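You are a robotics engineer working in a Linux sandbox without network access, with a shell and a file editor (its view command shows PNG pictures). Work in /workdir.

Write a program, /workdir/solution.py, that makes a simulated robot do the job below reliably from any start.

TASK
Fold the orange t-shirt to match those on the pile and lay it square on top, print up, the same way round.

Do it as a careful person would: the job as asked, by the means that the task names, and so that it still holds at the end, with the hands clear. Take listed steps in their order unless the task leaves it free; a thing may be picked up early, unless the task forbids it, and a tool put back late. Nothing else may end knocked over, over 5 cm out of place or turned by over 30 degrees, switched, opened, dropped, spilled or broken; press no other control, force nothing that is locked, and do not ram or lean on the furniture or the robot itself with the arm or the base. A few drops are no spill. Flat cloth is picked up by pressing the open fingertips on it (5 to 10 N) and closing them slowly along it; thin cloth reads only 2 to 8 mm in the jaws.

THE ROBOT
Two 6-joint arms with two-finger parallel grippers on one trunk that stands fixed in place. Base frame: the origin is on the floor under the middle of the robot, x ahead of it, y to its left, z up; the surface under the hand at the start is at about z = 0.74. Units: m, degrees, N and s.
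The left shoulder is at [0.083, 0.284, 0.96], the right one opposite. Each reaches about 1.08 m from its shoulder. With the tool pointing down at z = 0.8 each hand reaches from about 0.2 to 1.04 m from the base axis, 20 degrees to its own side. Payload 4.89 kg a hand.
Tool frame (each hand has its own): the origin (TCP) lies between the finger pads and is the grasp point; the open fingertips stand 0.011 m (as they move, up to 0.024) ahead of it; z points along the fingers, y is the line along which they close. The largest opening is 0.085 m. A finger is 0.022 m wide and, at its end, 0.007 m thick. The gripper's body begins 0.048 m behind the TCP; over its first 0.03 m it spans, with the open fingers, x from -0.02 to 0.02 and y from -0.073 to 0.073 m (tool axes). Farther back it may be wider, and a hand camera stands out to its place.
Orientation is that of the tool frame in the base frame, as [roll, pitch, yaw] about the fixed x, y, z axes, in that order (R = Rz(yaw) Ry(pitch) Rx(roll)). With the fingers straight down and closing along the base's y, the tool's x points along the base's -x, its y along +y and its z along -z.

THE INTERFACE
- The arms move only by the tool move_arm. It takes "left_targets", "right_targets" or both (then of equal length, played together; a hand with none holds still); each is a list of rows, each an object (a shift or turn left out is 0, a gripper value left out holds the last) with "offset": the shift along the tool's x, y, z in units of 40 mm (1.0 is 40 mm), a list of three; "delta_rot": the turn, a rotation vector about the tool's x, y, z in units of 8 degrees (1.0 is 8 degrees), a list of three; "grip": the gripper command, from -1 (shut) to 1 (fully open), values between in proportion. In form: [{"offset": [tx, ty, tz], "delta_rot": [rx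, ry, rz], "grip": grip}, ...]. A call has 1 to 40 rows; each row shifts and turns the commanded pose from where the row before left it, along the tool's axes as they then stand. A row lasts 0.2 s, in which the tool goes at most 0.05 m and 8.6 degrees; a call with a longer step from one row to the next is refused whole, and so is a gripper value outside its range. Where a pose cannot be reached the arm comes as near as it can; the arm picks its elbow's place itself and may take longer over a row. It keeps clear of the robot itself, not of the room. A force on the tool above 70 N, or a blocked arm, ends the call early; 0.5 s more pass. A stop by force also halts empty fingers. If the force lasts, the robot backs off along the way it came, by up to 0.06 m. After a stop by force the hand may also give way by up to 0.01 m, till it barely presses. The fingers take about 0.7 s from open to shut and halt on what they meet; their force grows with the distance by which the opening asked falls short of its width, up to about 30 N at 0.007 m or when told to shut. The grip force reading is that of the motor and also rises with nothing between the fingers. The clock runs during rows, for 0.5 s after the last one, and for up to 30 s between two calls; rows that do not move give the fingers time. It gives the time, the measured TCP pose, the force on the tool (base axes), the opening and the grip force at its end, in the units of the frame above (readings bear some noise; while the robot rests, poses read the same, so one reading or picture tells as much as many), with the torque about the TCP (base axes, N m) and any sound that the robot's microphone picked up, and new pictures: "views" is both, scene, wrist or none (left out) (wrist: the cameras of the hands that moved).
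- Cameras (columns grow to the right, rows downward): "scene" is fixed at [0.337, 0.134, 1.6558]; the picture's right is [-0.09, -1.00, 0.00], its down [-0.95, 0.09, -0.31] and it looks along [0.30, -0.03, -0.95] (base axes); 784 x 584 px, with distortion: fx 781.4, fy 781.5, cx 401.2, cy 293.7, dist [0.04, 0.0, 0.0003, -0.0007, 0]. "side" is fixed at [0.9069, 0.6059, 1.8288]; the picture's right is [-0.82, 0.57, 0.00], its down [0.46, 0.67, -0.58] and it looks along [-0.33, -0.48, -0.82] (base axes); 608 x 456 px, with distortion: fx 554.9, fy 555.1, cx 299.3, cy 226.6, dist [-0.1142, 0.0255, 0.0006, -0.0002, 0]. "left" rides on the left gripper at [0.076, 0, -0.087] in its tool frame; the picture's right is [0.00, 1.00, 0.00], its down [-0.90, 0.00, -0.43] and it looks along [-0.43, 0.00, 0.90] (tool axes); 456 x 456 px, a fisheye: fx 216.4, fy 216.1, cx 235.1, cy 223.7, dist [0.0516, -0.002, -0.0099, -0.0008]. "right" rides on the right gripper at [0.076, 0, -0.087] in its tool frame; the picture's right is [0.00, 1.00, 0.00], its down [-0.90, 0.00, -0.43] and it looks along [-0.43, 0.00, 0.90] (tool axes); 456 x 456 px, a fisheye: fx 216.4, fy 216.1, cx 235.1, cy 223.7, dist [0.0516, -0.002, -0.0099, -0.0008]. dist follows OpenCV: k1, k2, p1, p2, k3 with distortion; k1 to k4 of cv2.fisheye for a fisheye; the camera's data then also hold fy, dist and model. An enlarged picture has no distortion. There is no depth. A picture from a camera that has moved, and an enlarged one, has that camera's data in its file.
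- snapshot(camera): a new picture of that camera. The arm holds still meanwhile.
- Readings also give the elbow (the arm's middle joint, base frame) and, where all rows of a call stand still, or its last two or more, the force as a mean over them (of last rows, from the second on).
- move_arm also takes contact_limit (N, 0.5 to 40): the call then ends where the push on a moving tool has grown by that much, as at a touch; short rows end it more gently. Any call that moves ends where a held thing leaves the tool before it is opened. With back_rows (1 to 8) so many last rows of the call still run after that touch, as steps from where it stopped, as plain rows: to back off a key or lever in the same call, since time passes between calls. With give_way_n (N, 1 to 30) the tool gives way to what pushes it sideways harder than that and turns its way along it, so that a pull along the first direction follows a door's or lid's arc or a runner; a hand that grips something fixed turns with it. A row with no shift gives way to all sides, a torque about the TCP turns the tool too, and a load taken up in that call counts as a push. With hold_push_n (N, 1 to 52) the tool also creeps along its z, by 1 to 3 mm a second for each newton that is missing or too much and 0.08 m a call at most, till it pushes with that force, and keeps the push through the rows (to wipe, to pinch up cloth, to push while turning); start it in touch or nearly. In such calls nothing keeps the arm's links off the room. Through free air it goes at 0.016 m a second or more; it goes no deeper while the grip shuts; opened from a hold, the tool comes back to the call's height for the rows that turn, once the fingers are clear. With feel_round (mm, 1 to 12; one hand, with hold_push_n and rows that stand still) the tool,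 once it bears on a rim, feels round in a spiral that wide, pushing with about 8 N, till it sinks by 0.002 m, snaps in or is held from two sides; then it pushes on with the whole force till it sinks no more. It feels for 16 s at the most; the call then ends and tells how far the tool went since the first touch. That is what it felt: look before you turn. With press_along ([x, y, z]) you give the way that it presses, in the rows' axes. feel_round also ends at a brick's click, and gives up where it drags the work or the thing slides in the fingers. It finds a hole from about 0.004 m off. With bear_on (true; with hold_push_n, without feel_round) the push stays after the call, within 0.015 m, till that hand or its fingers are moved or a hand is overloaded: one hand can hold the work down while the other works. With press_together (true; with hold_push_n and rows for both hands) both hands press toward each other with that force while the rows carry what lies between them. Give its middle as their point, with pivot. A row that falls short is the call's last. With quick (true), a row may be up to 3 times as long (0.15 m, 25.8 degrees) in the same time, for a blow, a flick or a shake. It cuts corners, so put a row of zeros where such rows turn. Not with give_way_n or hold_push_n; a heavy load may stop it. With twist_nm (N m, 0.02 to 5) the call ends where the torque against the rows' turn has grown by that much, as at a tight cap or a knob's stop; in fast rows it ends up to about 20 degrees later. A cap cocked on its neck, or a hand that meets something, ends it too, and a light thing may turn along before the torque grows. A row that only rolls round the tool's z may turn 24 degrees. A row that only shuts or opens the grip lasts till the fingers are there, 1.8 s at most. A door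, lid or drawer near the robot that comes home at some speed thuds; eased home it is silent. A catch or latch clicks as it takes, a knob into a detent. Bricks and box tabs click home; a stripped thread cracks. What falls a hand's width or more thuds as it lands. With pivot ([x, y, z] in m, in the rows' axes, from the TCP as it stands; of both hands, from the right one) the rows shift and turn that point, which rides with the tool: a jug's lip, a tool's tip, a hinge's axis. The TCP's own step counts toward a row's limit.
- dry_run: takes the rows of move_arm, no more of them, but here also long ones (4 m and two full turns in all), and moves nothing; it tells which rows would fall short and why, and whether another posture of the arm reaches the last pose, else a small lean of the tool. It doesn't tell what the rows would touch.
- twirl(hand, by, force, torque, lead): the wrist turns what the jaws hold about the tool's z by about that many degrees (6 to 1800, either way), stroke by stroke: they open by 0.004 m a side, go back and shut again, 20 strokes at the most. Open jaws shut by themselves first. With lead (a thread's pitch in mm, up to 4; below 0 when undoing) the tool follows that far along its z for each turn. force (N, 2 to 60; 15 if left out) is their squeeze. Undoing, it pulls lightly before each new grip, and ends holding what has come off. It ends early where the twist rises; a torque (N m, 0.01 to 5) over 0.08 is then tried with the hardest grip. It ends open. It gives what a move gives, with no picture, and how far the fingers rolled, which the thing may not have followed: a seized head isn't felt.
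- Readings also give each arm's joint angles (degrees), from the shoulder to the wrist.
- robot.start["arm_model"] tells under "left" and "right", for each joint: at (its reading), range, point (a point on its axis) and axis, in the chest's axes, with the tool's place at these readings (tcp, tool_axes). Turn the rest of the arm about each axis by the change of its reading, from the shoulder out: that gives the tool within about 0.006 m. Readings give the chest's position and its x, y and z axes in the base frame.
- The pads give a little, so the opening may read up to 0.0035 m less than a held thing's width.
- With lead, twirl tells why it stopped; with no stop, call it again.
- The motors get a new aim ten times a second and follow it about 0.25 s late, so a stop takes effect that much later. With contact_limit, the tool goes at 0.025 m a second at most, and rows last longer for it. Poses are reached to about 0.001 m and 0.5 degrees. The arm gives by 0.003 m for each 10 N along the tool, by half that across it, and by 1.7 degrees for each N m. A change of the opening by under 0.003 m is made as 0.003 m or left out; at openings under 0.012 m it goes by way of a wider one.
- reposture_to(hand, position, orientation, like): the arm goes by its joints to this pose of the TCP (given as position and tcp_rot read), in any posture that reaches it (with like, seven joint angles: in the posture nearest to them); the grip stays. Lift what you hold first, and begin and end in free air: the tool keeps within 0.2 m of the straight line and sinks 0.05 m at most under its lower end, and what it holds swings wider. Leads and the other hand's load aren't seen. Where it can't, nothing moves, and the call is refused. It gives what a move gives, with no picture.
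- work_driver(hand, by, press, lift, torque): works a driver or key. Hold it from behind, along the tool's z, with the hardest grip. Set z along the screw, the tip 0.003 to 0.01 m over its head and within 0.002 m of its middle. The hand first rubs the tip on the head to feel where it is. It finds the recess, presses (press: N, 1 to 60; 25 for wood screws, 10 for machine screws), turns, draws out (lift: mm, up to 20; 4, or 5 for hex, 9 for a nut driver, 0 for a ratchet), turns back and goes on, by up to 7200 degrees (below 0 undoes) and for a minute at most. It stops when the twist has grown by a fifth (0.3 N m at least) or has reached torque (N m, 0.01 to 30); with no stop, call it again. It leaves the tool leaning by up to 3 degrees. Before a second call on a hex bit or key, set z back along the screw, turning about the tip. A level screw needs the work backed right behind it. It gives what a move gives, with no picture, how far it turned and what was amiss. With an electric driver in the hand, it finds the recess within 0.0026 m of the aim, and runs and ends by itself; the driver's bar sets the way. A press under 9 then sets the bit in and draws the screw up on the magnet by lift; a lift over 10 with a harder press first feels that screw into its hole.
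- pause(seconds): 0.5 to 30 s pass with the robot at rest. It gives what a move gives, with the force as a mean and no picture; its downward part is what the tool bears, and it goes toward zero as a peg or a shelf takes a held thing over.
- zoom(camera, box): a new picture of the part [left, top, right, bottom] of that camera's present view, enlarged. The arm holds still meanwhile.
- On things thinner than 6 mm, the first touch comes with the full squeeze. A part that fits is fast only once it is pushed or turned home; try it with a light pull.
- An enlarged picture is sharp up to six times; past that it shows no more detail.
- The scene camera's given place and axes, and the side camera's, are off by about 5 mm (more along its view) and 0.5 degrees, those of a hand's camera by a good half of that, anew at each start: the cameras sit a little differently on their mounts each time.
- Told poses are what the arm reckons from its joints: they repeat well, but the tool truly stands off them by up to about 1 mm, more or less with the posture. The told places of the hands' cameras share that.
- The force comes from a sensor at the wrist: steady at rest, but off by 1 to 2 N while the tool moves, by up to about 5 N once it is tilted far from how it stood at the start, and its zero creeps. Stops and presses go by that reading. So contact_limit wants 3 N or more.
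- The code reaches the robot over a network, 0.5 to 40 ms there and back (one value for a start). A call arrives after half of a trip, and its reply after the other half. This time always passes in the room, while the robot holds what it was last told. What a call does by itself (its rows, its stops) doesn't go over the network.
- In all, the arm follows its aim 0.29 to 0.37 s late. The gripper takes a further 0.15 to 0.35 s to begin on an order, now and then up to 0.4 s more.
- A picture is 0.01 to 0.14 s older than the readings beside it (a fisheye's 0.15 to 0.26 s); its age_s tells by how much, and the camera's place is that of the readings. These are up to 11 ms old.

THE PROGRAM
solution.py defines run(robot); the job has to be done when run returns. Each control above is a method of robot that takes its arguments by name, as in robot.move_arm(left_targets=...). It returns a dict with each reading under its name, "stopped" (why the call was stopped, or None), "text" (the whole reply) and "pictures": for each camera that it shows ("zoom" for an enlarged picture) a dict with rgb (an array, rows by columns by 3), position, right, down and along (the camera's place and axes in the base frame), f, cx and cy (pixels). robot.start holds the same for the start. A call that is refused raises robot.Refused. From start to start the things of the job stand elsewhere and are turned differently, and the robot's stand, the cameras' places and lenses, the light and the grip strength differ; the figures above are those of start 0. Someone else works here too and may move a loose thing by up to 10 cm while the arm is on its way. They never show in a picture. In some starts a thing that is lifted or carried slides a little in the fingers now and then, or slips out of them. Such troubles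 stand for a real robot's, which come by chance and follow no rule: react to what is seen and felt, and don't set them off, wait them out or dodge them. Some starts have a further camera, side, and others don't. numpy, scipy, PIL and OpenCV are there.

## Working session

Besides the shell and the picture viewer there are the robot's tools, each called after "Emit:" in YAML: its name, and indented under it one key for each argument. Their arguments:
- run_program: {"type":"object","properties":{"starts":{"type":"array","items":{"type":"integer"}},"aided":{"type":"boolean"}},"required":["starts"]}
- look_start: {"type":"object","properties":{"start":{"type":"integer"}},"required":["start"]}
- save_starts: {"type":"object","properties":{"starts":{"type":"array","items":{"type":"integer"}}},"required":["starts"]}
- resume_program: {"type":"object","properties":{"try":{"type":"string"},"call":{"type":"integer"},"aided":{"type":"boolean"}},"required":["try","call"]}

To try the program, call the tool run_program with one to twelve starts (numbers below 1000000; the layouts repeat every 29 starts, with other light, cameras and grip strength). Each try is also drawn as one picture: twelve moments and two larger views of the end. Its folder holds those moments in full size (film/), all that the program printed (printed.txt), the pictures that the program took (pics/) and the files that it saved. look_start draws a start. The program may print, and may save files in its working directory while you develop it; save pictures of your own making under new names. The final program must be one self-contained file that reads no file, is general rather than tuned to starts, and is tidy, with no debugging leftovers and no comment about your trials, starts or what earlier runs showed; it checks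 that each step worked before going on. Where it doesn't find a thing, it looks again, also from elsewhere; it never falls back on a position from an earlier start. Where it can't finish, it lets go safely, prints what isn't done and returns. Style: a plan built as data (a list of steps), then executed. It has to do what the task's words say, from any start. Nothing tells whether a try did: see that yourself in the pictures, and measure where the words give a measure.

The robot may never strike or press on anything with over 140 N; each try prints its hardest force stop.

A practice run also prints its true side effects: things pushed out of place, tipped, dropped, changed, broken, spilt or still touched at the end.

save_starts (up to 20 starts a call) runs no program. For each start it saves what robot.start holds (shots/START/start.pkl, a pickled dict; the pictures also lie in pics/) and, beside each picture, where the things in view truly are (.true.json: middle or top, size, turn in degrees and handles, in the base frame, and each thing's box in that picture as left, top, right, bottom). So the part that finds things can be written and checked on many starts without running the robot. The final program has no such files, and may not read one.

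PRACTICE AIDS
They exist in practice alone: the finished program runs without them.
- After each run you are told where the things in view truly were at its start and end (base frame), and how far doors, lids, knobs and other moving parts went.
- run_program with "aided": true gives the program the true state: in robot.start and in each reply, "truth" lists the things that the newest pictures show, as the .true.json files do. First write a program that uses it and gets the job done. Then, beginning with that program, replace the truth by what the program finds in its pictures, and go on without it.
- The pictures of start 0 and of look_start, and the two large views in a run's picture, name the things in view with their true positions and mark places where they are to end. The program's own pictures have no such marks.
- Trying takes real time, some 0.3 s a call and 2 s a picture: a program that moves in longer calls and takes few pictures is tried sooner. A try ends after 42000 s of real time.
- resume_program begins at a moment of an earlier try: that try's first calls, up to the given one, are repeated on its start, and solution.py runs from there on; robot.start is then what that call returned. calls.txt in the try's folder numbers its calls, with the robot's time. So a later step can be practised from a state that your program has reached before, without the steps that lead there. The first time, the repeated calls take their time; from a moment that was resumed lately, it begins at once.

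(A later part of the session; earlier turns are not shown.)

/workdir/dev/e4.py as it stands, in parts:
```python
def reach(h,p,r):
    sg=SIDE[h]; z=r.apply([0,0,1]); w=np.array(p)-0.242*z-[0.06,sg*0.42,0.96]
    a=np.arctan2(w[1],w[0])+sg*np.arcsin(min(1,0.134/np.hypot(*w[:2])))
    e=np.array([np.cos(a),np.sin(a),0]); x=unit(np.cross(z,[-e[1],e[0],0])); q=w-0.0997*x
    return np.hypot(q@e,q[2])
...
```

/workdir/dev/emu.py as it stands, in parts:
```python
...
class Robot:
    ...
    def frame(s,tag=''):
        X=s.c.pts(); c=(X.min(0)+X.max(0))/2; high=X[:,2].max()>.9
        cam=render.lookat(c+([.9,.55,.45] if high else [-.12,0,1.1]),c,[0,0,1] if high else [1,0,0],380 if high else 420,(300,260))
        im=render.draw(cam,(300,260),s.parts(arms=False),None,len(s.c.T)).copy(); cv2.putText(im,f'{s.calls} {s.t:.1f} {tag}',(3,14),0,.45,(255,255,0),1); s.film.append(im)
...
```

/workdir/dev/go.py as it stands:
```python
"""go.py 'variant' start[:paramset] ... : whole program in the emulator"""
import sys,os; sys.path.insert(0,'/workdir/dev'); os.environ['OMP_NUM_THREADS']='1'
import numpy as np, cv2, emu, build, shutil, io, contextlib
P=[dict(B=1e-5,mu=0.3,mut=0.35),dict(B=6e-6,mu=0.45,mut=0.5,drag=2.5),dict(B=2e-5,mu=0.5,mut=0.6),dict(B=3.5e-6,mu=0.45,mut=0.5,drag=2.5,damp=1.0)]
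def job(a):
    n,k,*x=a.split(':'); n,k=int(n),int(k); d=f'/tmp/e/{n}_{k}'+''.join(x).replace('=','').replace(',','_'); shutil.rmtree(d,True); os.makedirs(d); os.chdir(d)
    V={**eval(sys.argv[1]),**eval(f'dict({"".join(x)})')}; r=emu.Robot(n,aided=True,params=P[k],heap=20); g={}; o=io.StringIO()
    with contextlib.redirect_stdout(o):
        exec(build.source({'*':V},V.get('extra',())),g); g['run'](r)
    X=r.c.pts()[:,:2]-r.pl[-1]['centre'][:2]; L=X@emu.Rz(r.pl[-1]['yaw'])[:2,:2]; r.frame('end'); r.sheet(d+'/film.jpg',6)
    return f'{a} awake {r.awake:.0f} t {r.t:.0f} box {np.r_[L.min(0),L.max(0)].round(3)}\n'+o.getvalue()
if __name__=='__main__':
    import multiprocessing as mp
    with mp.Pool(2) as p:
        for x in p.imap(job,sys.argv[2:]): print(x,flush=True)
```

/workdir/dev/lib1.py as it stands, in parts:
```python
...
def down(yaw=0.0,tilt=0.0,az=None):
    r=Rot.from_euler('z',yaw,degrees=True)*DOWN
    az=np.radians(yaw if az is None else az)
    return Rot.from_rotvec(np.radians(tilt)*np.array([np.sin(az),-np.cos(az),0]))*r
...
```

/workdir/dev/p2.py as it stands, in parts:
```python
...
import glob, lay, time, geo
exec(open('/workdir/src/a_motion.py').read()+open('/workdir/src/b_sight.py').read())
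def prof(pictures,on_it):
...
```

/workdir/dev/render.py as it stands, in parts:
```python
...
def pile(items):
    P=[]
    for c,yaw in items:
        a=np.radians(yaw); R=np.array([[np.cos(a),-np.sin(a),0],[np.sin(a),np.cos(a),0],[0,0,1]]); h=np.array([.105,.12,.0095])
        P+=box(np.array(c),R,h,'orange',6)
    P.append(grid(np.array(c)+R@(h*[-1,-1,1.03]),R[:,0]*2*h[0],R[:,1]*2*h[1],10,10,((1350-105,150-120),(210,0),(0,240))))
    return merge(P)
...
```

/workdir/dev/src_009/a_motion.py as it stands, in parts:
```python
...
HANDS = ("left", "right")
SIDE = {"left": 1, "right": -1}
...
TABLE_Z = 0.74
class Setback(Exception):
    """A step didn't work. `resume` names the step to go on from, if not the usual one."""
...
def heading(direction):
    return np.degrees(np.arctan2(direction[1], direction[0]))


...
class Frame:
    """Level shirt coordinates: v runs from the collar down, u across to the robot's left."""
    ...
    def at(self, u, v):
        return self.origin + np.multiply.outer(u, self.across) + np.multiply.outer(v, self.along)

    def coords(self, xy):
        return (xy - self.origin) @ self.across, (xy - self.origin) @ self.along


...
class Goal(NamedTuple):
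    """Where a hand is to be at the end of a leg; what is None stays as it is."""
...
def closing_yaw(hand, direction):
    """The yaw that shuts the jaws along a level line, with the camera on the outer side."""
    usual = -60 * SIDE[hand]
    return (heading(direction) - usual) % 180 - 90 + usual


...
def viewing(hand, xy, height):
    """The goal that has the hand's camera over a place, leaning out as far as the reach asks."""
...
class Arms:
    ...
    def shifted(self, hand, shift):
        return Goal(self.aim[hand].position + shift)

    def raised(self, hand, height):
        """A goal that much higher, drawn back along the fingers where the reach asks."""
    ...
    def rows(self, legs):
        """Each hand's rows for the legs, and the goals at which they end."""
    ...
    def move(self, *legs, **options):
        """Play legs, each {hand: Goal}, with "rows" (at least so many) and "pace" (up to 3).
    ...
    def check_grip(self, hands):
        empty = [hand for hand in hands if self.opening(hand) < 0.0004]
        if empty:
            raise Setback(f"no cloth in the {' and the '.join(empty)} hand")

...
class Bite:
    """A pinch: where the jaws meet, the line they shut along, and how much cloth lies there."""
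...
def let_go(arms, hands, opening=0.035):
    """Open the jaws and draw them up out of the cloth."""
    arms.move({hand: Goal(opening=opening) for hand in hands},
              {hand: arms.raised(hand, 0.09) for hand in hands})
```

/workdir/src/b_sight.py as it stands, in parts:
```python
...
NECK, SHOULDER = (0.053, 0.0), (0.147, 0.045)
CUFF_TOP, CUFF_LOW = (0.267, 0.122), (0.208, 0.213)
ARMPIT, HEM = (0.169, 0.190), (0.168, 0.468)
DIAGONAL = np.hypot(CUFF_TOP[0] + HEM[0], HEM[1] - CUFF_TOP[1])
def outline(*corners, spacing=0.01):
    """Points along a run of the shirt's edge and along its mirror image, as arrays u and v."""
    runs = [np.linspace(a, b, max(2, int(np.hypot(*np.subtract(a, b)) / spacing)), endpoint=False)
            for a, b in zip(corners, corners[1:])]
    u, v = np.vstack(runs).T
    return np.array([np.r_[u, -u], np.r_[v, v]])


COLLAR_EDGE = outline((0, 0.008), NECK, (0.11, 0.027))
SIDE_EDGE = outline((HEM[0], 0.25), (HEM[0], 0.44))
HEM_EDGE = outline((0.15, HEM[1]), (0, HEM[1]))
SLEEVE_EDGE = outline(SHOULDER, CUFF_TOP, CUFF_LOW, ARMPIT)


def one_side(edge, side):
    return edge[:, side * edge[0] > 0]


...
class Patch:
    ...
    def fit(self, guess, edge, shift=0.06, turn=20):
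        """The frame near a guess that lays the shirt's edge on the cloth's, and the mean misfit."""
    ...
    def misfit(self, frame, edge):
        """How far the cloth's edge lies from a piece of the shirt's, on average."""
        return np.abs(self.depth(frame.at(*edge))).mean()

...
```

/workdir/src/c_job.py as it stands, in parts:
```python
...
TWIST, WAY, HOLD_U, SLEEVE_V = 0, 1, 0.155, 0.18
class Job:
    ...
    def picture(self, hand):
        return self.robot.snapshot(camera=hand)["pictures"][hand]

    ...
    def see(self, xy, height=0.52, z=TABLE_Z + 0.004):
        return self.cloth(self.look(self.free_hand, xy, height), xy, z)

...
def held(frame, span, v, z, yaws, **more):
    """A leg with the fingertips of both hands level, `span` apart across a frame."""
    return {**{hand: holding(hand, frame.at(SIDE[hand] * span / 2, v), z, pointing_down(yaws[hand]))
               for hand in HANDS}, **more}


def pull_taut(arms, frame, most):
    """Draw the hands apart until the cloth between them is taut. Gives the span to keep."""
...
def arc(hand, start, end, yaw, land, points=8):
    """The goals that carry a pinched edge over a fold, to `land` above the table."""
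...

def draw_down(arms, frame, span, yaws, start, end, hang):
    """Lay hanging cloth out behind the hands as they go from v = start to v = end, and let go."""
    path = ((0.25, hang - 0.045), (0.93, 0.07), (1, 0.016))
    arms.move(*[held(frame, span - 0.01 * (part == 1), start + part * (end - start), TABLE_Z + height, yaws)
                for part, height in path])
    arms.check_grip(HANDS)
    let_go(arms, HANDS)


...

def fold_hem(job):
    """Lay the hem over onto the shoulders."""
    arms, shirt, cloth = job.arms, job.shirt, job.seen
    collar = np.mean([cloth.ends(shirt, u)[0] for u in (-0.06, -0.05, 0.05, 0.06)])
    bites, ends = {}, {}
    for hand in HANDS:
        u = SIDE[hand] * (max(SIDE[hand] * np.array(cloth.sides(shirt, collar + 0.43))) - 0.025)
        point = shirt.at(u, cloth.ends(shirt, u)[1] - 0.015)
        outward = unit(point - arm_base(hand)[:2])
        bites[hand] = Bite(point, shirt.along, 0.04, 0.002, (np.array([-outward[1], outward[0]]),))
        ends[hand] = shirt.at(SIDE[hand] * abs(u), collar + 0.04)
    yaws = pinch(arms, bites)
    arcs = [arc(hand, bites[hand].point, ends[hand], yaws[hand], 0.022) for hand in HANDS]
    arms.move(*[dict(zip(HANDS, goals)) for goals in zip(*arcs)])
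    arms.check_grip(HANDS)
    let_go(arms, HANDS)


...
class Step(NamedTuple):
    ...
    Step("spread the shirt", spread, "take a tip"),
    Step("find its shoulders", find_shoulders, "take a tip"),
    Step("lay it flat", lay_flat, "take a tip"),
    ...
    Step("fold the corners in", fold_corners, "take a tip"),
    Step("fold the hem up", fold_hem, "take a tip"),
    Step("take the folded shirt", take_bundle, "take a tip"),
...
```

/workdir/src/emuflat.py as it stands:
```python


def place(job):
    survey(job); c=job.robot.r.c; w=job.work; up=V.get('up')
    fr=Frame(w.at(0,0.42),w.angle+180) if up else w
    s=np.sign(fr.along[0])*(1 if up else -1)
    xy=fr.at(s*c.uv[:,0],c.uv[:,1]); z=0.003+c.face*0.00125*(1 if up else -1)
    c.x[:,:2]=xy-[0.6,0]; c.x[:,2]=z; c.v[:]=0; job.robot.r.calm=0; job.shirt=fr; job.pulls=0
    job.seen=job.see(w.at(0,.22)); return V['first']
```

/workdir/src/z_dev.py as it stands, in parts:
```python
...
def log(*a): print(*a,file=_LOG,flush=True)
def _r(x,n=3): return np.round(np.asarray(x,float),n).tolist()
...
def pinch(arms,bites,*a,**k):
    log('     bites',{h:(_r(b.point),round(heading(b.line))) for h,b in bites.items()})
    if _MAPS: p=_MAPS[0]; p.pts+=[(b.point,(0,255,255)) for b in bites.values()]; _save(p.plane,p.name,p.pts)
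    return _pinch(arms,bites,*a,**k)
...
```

View /workdir/view/a.jpg

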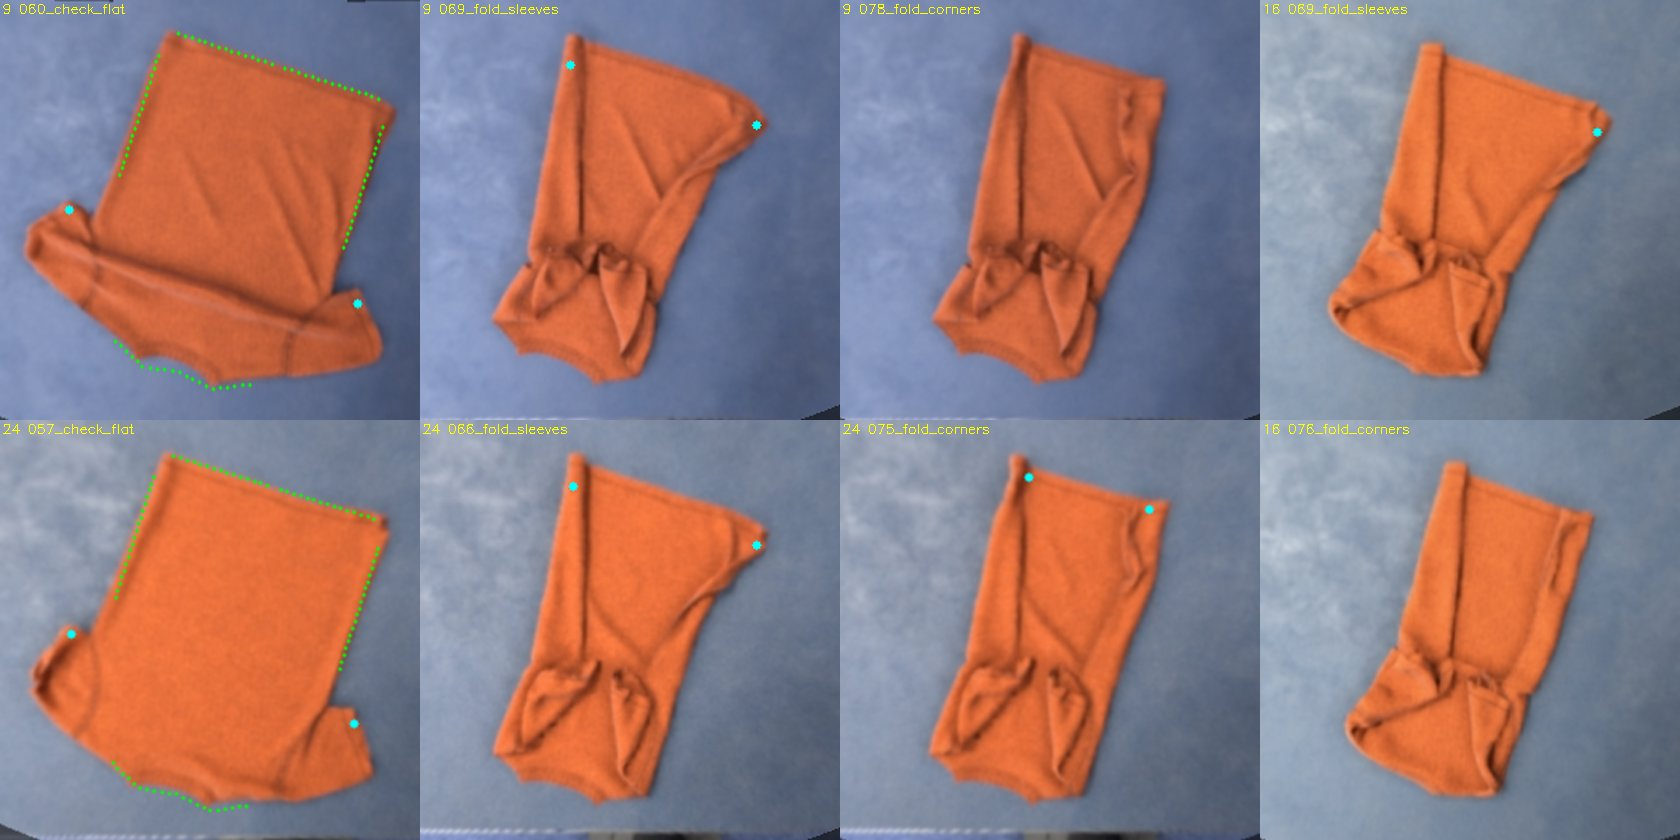

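View /workdir/runs/010_start24/film.png

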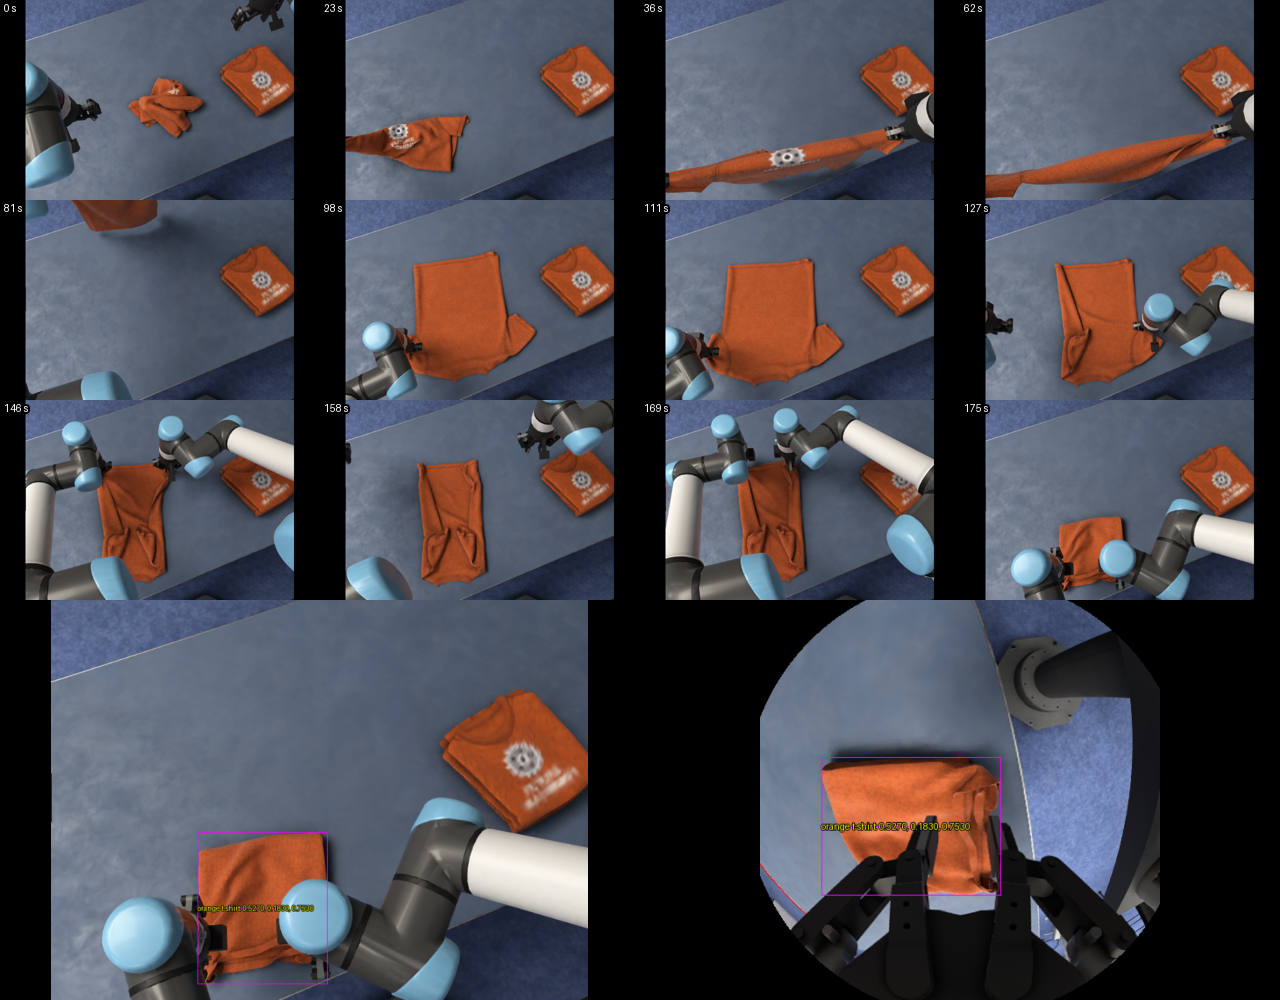

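```bash
cd /workdir; cp -r src dev/src_010; python3 - <<'E'
s=open('src/c_job.py').read()
a=s.index('def draw_down'); b=s.index('def fold_hem')
s=s[:a]+'''def stretch(job, v):
    """Lift the shirt by its two tips and draw it taut, as far out along v as the arms reach."""
    arms, work = job.arms, job.work
    yaws = {hand: closing_yaw(hand, work.across) for hand in HANDS}
    z = TABLE_Z + 0.39
    while v > 0.3 and not all(held(work, 0.54, v, z, yaws).values()):
        v -= 0.01
    arms.move({hand: arms.raised(hand, 0.12) for hand in HANDS}, held(work, 0.47, v, z, yaws))
    return pull_taut(arms, work, DIAGONAL + 0.02), v, yaws


def spread(job):
    """Draw the stretched shirt down onto the table, and change the second hand to the next tip."""
    arms, work, hand = job.arms, job.work, job.pile_hand
    span, _, yaws = stretch(job, 0.05)
    arms.move(*[held(work, span - slack, v, TABLE_Z + height, yaws)
                for v, height, slack in ((0.14, 0.305, 0), (0.39, 0.07, 0), (0.42, 0.016, 0.012))])
    arms.check_grip(HANDS)
    let_go(arms, [hand])
    middle = work.at(SIDE[hand] * 0.08, 0.24)
    arms.move({hand: viewing(hand, middle, 0.45), "pace": 2.5}, {hand: Goal()})
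    cloth = job.cloth(job.picture(hand), middle)
    distances = np.linalg.norm(cloth.points - arms.tip(job.free_hand)[:2], axis=1)
    distances *= work.coords(cloth.points)[1] < 0.42 - 0.2
    if distances.max() < 0.44:
        raise Setback("the shirt hasn't come open")
    tip, inward = cloth.tip(distances)
    pinch(arms, {hand: Bite(tip + 0.014 * inward, inward)})
    body, _ = cloth.fit(Frame(work.at(0, 0.42 + 0.135), work.angle + 180), LOWER_EDGE)
    if cloth.misfit(body, LOWER_EDGE) < 0.008:
        return "spread the shirt"


def lay_out(job):
    """Hold the shirt by both sleeves and lay it out, hem first. Backing up lays the collar ahead."""
    arms, work = job.arms, job.work
    span, start, yaws = stretch(job, 0.45)
    path = ((start - 0.1, 0.305, 0), (0.122 - BACK, TURN_HEIGHT, 0), (0.122 - 0.3 * BACK, 0.55 * TURN_HEIGHT, 0),
            (0.122, 0.016, 0.012))
    arms.move(*[held(work, span - slack, v, TABLE_Z + height, yaws) for v, height, slack in path])
    arms.check_grip(HANDS)
    let_go(arms, HANDS)


def pull_straight(job):
    """Pinch the hem's corners and draw the slack out of the shirt."""
    arms, work = job.arms, job.work
    cloth = job.see(work.at(0, 0.2))
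    if cloth.print_area > 0.004:
        raise Setback("the shirt lies with its print up")
    us, vs = work.coords(cloth.points)
    corners = {hand: cloth.tip((vs + 0.6 * SIDE[hand] * us) * (vs > vs.max() - 0.07))[0] for hand in HANDS}
    span = np.linalg.norm(corners["left"] - corners["right"])
    if abs(span - 2 * HEM[0]) > 0.05:
        raise Setback("the hem doesn't lie open")
    job.yaws = pinch(arms, {hand: Bite(corner - 0.012 * SIDE[hand] * work.across - 0.02 * work.along, work.across)
                            for hand, corner in corners.items()})
    start, end = vs.max() - 0.02, HEM[1]
    arms.move(*[held(work, span - 0.024, start + part * (end - start), TABLE_Z + height, job.yaws)
                for part, height in ((0.2, 0.5 * PULL_HEIGHT), (0.6, PULL_HEIGHT), (1, 0.014))])
    arms.check_grip(HANDS)
    if MERGE:
        fold_in(job, work, job.pile.width + 0.005, 0.012)
    else:
        let_go(arms, HANDS)


def check_flat(job):
    """See that the shirt lies flat with its print down."""
    job.seen = cloth = job.see(job.work.at(0, 0.23))
    edges = [COLLAR_EDGE, one_side(SLEEVE_EDGE, 1), one_side(SLEEVE_EDGE, -1), HEM_EDGE]
    job.shirt, _ = cloth.fit(job.work, np.hstack(edges))
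    if cloth.print_area > 0.002:
        raise Setback("the shirt lies with its print up")
    if max(cloth.misfit(job.shirt, edge) for edge in edges) > 0.02:
        raise Setback("the shirt doesn't lie flat")


def fold_in(job, frame, width, land, hands=HANDS):
    """Carry what the hands hold at the sides over to its mirror image in that side's crease."""
    arms = job.arms
    for hand in hands:
        start = arms.tip(hand)[:2]
        u, v = frame.coords(start)
        end = frame.at(SIDE[hand] * width - u, v)
        arms.move(*[{hand: goal} for goal in arc(hand, start, end, job.yaws[hand], land)])
        arms.check_grip([hand])
        arms.move({hand: Goal(opening=0.035)}, {hand: arms.raised(hand, 0.09)},
                  {hand: arms.shifted(hand, np.append(SIDE[hand] * 0.22 * frame.across, 0.12)), "pace": 2})


def fold_corners(job):
    """Fold the hem's corners in."""
    shirt = job.shirt
    bites = {}
    for hand in HANDS:
        u = max(SIDE[hand] * np.array(job.seen.sides(shirt, CORNER_V)))
        if u > job.pile.width / 2 + 0.035:
            bites[hand] = Bite(shirt.at(SIDE[hand] * (u - 0.011), CORNER_V), shirt.across)
    if bites:
        job.yaws = pinch(job.arms, bites)
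        fold_in(job, shirt, job.pile.width + 0.005, 0.012, bites)


def fold_sleeves(job):
    """Draw each sleeve over to the middle, so that its side of the shirt folds in behind it."""
    shirt = job.shirt
    bites = {}
    for hand in HANDS:
        u = max(SIDE[hand] * np.array(job.seen.sides(shirt, SLEEVE_V))) - 0.015
        bites[hand] = Bite(shirt.at(SIDE[hand] * u, SLEEVE_V), shirt.across)
    job.yaws = pinch(job.arms, bites)
    fold_in(job, shirt, job.pile.width + 0.025, 0.014)


def check_strip(job):
    """See that the sides are folded in evenly."""
    shirt = job.shirt
    job.seen = job.see(shirt.at(0, 0.23), z=TABLE_Z + 0.008)
    vs = np.linspace(0.07, 0.42, 8)
    sides = np.array([job.seen.sides(shirt, v) for v in vs])
    slope, offset = np.polyfit(vs, sides.mean(axis=1), 1)
    job.shirt = Frame(shirt.at(offset, 0), heading(shirt.along + slope * shirt.across))
    log('     sides', _r(sides.T))
    if np.max(np.abs(np.ptp(sides, axis=1) - job.pile.width)) > 0.045:
        raise Setback("the sides aren't folded in evenly")


'''+s[b:]
a=s.index('    Step("find its shoulders"'); b=s.index('    Step("fold the hem up"')
s=s[:a]+'''    Step("lay it out", lay_out, "take a tip"),
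    Step("pull it straight", pull_straight, "take a tip"),
    Step("see that it lies flat", check_flat, "take a tip"),
    Step("fold the corners in", fold_corners, "take a tip"),
    Step("fold the sleeves in", fold_sleeves, "take a tip"),
    Step("see that the sides are even", check_strip, "take a tip"),
'''+s[b:]
import re
s=re.sub(r'TWIST, WAY, HOLD_U, SLEEVE_V = .*','TWIST, BACK, TURN_HEIGHT, PULL_HEIGHT, MERGE, CORNER_V, SLEEVE_V = 40, 0.1, 0.11, 0.08, False, 0.43, 0.145',s)
open('src/c_job.py','w').write(s)
s=open('src/b_sight.py').read()
s=s.replace("SLEEVE_EDGE = outline(SHOULDER, CUFF_TOP, CUFF_LOW, ARMPIT)\n","SLEEVE_EDGE = outline(SHOULDER, CUFF_TOP, CUFF_LOW, ARMPIT)\nLOWER_EDGE = np.hstack([SIDE_EDGE, outline((0.15, HEM[1]), (0, HEM[1]))])\n").replace("HEM_EDGE = outline((0.15, HEM[1]), (0, HEM[1]))","HEM_EDGE = outline((0.09, HEM[1]), (0, HEM[1]))")
open('src/b_sight.py','w').write(s)
s=open('src/emuflat.py').read()
s=s.replace("job.seen=job.see(w.at(0,.22)); return","job.seen=job.see(w.at(0,.22))\n    if V['first']=='lay it out': pinch(job.arms,{h:Bite(w.at(SIDE[h]*.253,.125),w.across) for h in HANDS})\n    return")
open('src/emuflat.py','w').write(s)
E
cat > dev/strips.py <<'E'
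import cv2,glob,numpy as np,sys
n=int(sys.argv[1]); rows=[]
for p in sys.argv[2:]:
  for f in sorted(glob.glob('/tmp/e/'+p+'/film.jpg')):
    im=cv2.imread(f); T=[im[r:r+260,c:c+300].copy() for r in range(0,im.shape[0],260) for c in range(0,1800,300) if im[r+5:r+255,c+10:c+290].mean()>25][-n:]
    cv2.putText(T[0],f.split('/')[3],(3,250),0,.45,(0,255,255),1); rows.append(np.hstack(T+[T[0]*0]*(n-len(T))))
im=np.vstack(rows); k=min(1,1700/im.shape[1]); cv2.imwrite('/workdir/view/a.jpg',cv2.resize(im,None,fx=k,fy=k,interpolation=cv2.INTER_AREA))
E
rm -rf /tmp/e/*; time python3 dev/go.py "dict(setbacks=0,extra=('v1','emuflat'),survey='place',first='lay it out',stop='fold_corners')" 4:3:BACK=.1 4:3:BACK=.06 4:3:BACK=.1,PULL_HEIGHT=.03 4:1:BACK=.1 4:1:BACK=.06  4:3:BACK=.1,TURN_HEIGHT=.08; python3 dev/strips.py 7 '4_*'
```

```text
4:3:BACK=.1 awake 17 t 34 box [-0.66   0.028 -0.163  0.512]
  !! call 8 t=14.6 left out of reach by 0.001 at [0.93 0.36 1.15]
  !! call 9 t=15.3 left out of reach by 0.002 at [0.94 0.36 1.15]
Couldn't see that it lies flat: the shirt doesn't lie flat.
Not done: see that it lies flat, fold the corners in, fold the sleeves in, see that the sides are even, fold the hem up, take the folded shirt, lay it on the pile, check the pile.

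4:3:BACK=.06 awake 17 t 32 box [-0.705 -0.013 -0.155  0.507]
  !! call 8 t=14.6 left out of reach by 0.001 at [0.93 0.36 1.15]
  !! call 9 t=15.3 left out of reach by 0.002 at [0.94 0.36 1.15]

4:3:BACK=.1,PULL_HEIGHT=.03 awake 17 t 34 box [-0.662  0.031 -0.164  0.513]
  !! call 8 t=14.6 left out of reach by 0.001 at [0.93 0.36 1.15]
  !! call 9 t=15.3 left out of reach by 0.002 at [0.94 0.36 1.15]
Couldn't see that it lies flat: the shirt doesn't lie flat.
Not done: see that it lies flat, fold the corners in, fold the sleeves in, see that the sides are even, fold the hem up, take the folded shirt, lay it on the pile, check the pile.

4:1:BACK=.1 awake 17 t 34 box [-0.595  0.092 -0.165  0.51 ]
  !! call 8 t=14.6 left out of reach by 0.001 at [0.93 0.36 1.15]
  !! call 9 t=15.3 left out of reach by 0.002 at [0.94 0.36 1.15]
Couldn't see that it lies flat: the shirt doesn't lie flat.
Not done: see that it lies flat, fold the corners in, fold the sleeves in, see that the sides are even, fold the hem up, take the folded shirt, lay it on the pile, check the pile.

4:1:BACK=.06 awake 16 t 34 box [-0.622  0.079 -0.161  0.512]
  !! call 8 t=14.6 left out of reach by 0.001 at [0.93 0.36 1.15]
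  !! call 9 t=15.3 left out of reach by 0.002 at [0.94 0.36 1.15]
Couldn't see that it lies flat: the shirt doesn't lie flat.
Not done: see that it lies flat, fold the corners in, fold the sleeves in, see that the sides are even, fold the hem up, take the folded shirt, lay it on the pile, check the pile.

4:3:BACK=.1,TURN_HEIGHT=.08 awake 16 t 32 box [-0.693 -0.014 -0.16   0.509]
  !! call 8 t=14.6 left out of reach by 0.001 at [0.93 0.36 1.15]
  !! call 9 t=15.3 left out of reach by 0.002 at [0.94 0.36 1.15]

real	1m29.151s
user	2m48.354s
sys	0m0.707s
```

View /workdir/view/a.jpg

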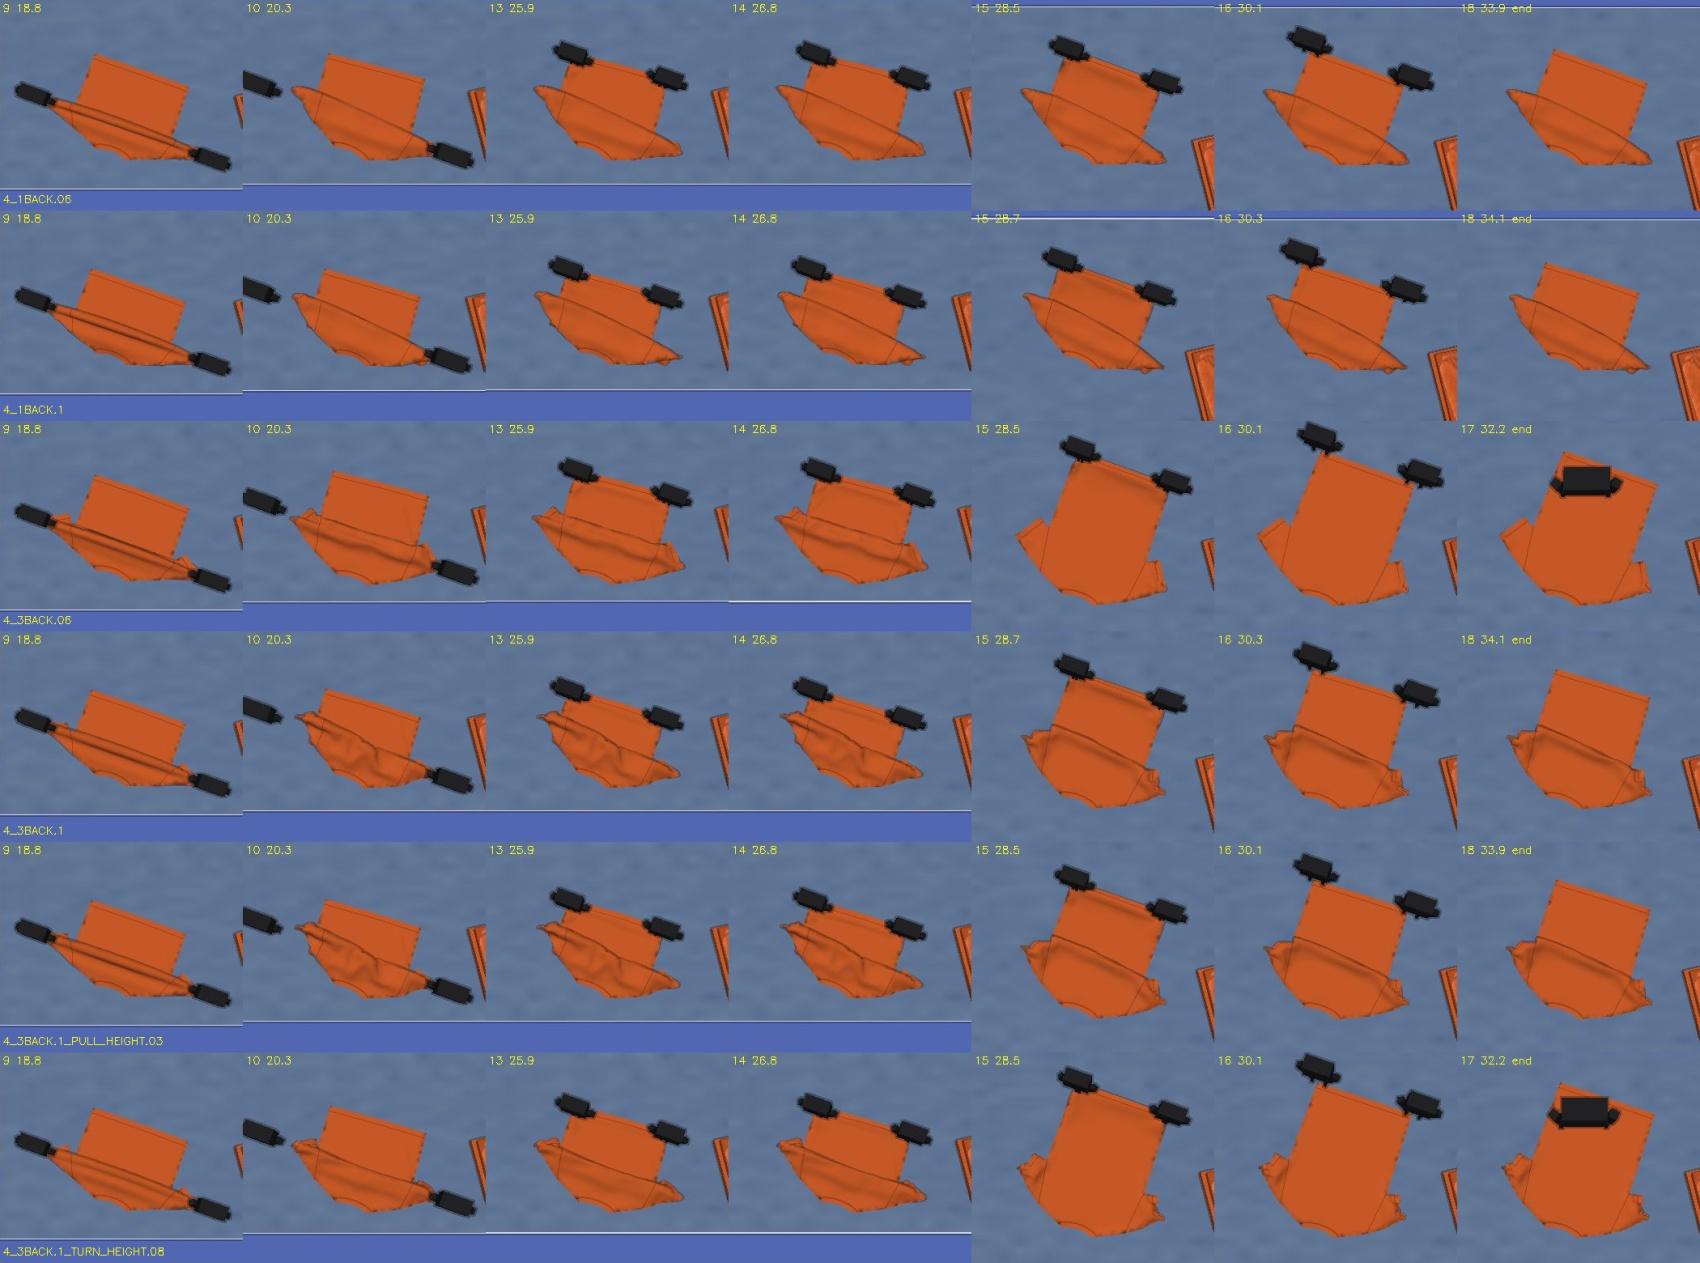

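```bash
cd /workdir && ls -la src dev runs | head -120 && wc -l src/*.py
```

```text
dev:
total 208
drwxr-xr-x 5 agent agent  4096 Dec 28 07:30 .
drwxr-xr-x 9 agent agent  4096 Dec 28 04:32 ..
-rw-r--r-- 1 agent agent   835 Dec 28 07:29 big.py
-rw-r--r-- 1 agent agent   603 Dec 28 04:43 build.py
-rw-r--r-- 1 agent agent 15163 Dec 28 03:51 cloth.py
-rw-r--r-- 1 agent agent   803 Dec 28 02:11 e1.py
-rw-r--r-- 1 agent agent  2288 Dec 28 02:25 e2.py
-rw-r--r-- 1 agent agent  4493 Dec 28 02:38 e3.py
-rw-r--r-- 1 agent agent  2390 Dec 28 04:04 e4.py
-rw-r--r-- 1 agent agent 13423 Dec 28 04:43 emu.py
-rw-r--r-- 1 agent agent  2307 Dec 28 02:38 fake0.py
-rw-r--r-- 1 agent agent  1160 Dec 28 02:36 geo.py
-rw-r--r-- 1 agent agent  1151 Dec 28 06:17 go.py
drwxr-xr-x 2 agent agent  4096 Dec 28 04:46 heaps
-rw-r--r-- 1 agent agent 12952 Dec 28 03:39 jit.py
-rw-r--r-- 1 agent agent  1833 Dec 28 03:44 kin.py
-rw-r--r-- 1 agent agent  1074 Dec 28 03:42 lay.py
-rw-r--r-- 1 agent agent  2640 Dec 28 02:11 lib0.py
-rw-r--r-- 1 agent agent  4017 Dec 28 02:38 lib1.py
-rw-r--r-- 1 agent agent  1098 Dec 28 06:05 maps.py
-rw-r--r-- 1 agent agent  1269 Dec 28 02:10 mont.py
-rw-r--r-- 1 agent agent   935 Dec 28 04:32 p1.py
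-rw-r--r-- 1 agent agent  1622 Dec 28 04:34 p2.py
-rw-r--r-- 1 agent agent  1233 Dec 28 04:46 p3.py
-rw-r--r-- 1 agent agent  1185 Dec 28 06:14 p4.py
-rw-r--r-- 1 agent agent  7078 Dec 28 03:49 render.py
-rw-r--r-- 1 agent agent   772 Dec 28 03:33 sheet.py
drwxr-xr-x 2 agent agent  4096 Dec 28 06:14 src_009
drwxr-xr-x 2 agent agent  4096 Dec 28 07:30 src_010
-rw-r--r-- 1 agent agent   549 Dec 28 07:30 strips.py
-rw-r--r-- 1 agent agent   733 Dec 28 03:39 t1.py
-rw-r--r-- 1 agent agent   621 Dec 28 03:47 t2.py
-rw-r--r-- 1 agent agent  1291 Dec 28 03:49 t3.py
-rw-r--r-- 1 agent agent  1555 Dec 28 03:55 t4.py
-rw-r--r-- 1 agent agent  2173 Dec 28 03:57 t5.py
-rw-r--r-- 1 agent agent  2305 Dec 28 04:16 t6.py
-rw-r--r-- 1 agent agent  1129 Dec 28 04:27 t7.py
-rw-r--r-- 1 agent agent   588 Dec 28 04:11 v1.py
-rw-r--r-- 1 agent agent   607 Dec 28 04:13 v2.py
-rw-r--r-- 1 agent agent   897 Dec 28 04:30 v3.py
-rw-r--r-- 1 agent agent  1855 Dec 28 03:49 x.py

runs:
total 300
drwxr-xr-x 75 agent agent 4096 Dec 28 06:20 .
drwxr-xr-x  9 agent agent 4096 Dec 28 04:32 ..
drwxr-xr-x  4 agent agent 4096 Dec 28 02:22 003_start0
drwxr-xr-x  4 agent agent 4096 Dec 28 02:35 004_start0
drwxr-xr-x  4 agent agent 4096 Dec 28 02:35 004_start1
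drwxr-xr-x  4 agent agent 4096 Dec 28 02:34 004_start13
drwxr-xr-x  4 agent agent 4096 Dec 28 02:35 004_start14
drwxr-xr-x  4 agent agent 4096 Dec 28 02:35 004_start2
drwxr-xr-x  4 agent agent 4096 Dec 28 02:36 004_start21
drwxr-xr-x  4 agent agent 4096 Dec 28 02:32 004_start24
drwxr-xr-x  4 agent agent 4096 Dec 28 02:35 004_start27
drwxr-xr-x  4 agent agent 4096 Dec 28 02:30 004_start28
drwxr-xr-x  4 agent agent 4096 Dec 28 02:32 004_start4
drwxr-xr-x  4 agent agent 4096 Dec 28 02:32 004_start6
drwxr-xr-x  4 agent agent 4096 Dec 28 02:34 004_start7
drwxr-xr-x  4 agent agent 4096 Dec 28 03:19 005_start0
drwxr-xr-x  4 agent agent 4096 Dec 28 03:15 005_start1
drwxr-xr-x  4 agent agent 4096 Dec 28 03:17 005_start12
drwxr-xr-x  4 agent agent 4096 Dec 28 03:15 005_start13
drwxr-xr-x  4 agent agent 4096 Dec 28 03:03 005_start17
drwxr-xr-x  4 agent agent 4096 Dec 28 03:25 005_start20
drwxr-xr-x  4 agent agent 4096 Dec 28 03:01 005_start21
drwxr-xr-x  4 agent agent 4096 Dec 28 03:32 005_start22
drwxr-xr-x  4 agent agent 4096 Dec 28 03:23 005_start24
drwxr-xr-x  4 agent agent 4096 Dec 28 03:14 005_start26
drwxr-xr-x  4 agent agent 4096 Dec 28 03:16 005_start27
drwxr-xr-x  4 agent agent 4096 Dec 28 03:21 005_start4
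drwxr-xr-x  4 agent agent 4096 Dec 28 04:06 007_start0
drwxr-xr-x  4 agent agent 4096 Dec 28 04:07 007_start1
drwxr-xr-x  4 agent agent 4096 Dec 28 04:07 007_start10
drwxr-xr-x  4 agent agent 4096 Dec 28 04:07 007_start11
drwxr-xr-x  4 agent agent 4096 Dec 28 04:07 007_start2
drwxr-xr-x  4 agent agent 4096 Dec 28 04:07 007_start3
drwxr-xr-x  4 agent agent 4096 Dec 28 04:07 007_start4
drwxr-xr-x  4 agent agent 4096 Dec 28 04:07 007_start5
drwxr-xr-x  4 agent agent 4096 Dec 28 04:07 007_start6
drwxr-xr-x  4 agent agent 4096 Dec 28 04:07 007_start7
drwxr-xr-x  4 agent agent 4096 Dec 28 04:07 007_start8
drwxr-xr-x  4 agent agent 4096 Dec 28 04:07 007_start9
drwxr-xr-x  4 agent agent 4096 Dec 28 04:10 008_start13
drwxr-xr-x  4 agent agent 4096 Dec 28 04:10 008_start14
drwxr-xr-x  4 agent agent 4096 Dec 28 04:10 008_start15
drwxr-xr-x  4 agent agent 4096 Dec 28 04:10 008_start16
drwxr-xr-x  4 agent agent 4096 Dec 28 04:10 008_start18
drwxr-xr-x  4 agent agent 4096 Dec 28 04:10 008_start19
drwxr-xr-x  4 agent agent 4096 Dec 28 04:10 008_start21
drwxr-xr-x  4 agent agent 4096 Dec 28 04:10 008_start22
drwxr-xr-x  4 agent agent 4096 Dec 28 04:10 008_start23
drwxr-xr-x  4 agent agent 4096 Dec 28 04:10 008_start25
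drwxr-xr-x  4 agent agent 4096 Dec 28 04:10 008_start26
drwxr-xr-x  4 agent agent 4096 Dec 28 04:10 008_start27
drwxr-xr-x  4 agent agent 4096 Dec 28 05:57 009_start0
drwxr-xr-x  4 agent agent 4096 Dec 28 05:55 009_start13
drwxr-xr-x  4 agent agent 4096 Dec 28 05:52 009_start14
drwxr-xr-x  4 agent agent 4096 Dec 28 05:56 009_start16
drwxr-xr-x  4 agent agent 4096 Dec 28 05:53 009_start19
drwxr-xr-x  4 agent agent 4096 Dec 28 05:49 009_start24
drwxr-xr-x  4 agent agent 4096 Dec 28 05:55 009_start26
drwxr-xr-x  4 agent agent 4096 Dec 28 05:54 009_start28
drwxr-xr-x  4 agent agent 4096 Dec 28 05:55 009_start4
drwxr-xr-x  4 agent agent 4096 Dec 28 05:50 009_start5
drwxr-xr-x  4 agent agent 4096 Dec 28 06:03 009_start6
drwxr-xr-x  4 agent agent 4096 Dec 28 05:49 009_start9
drwxr-xr-x  4 agent agent 4096 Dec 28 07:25 010_start0
drwxr-xr-x  4 agent agent 4096 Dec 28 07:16 010_start13
drwxr-xr-x  4 agent agent 4096 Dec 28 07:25 010_start16
drwxr-xr-x  4 agent agent 4096 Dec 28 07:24 010_start19
drwxr-xr-x  4 agent agent 4096 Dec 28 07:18 010_start21
drwxr-xr-x  4 agent agent 4096 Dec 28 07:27 010_start24
drwxr-xr-x  4 agent agent 4096 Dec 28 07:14 010_start26
drwxr-xr-x  4 agent agent 4096 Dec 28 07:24 010_start28
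drwxr-xr-x  4 agent agent 4096 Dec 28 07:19 010_start4
drwxr-xr-x  4 agent agent 4096 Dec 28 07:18 010_start5
drwxr-xr-x  4 agent agent 4096 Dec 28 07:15 010_start6
  296 src/a_motion.py
  237 src/b_sight.py
  385 src/c_job.py
   11 src/emuflat.py
   23 src/v1.py
   76 src/z_dev.py
 1028 total
```

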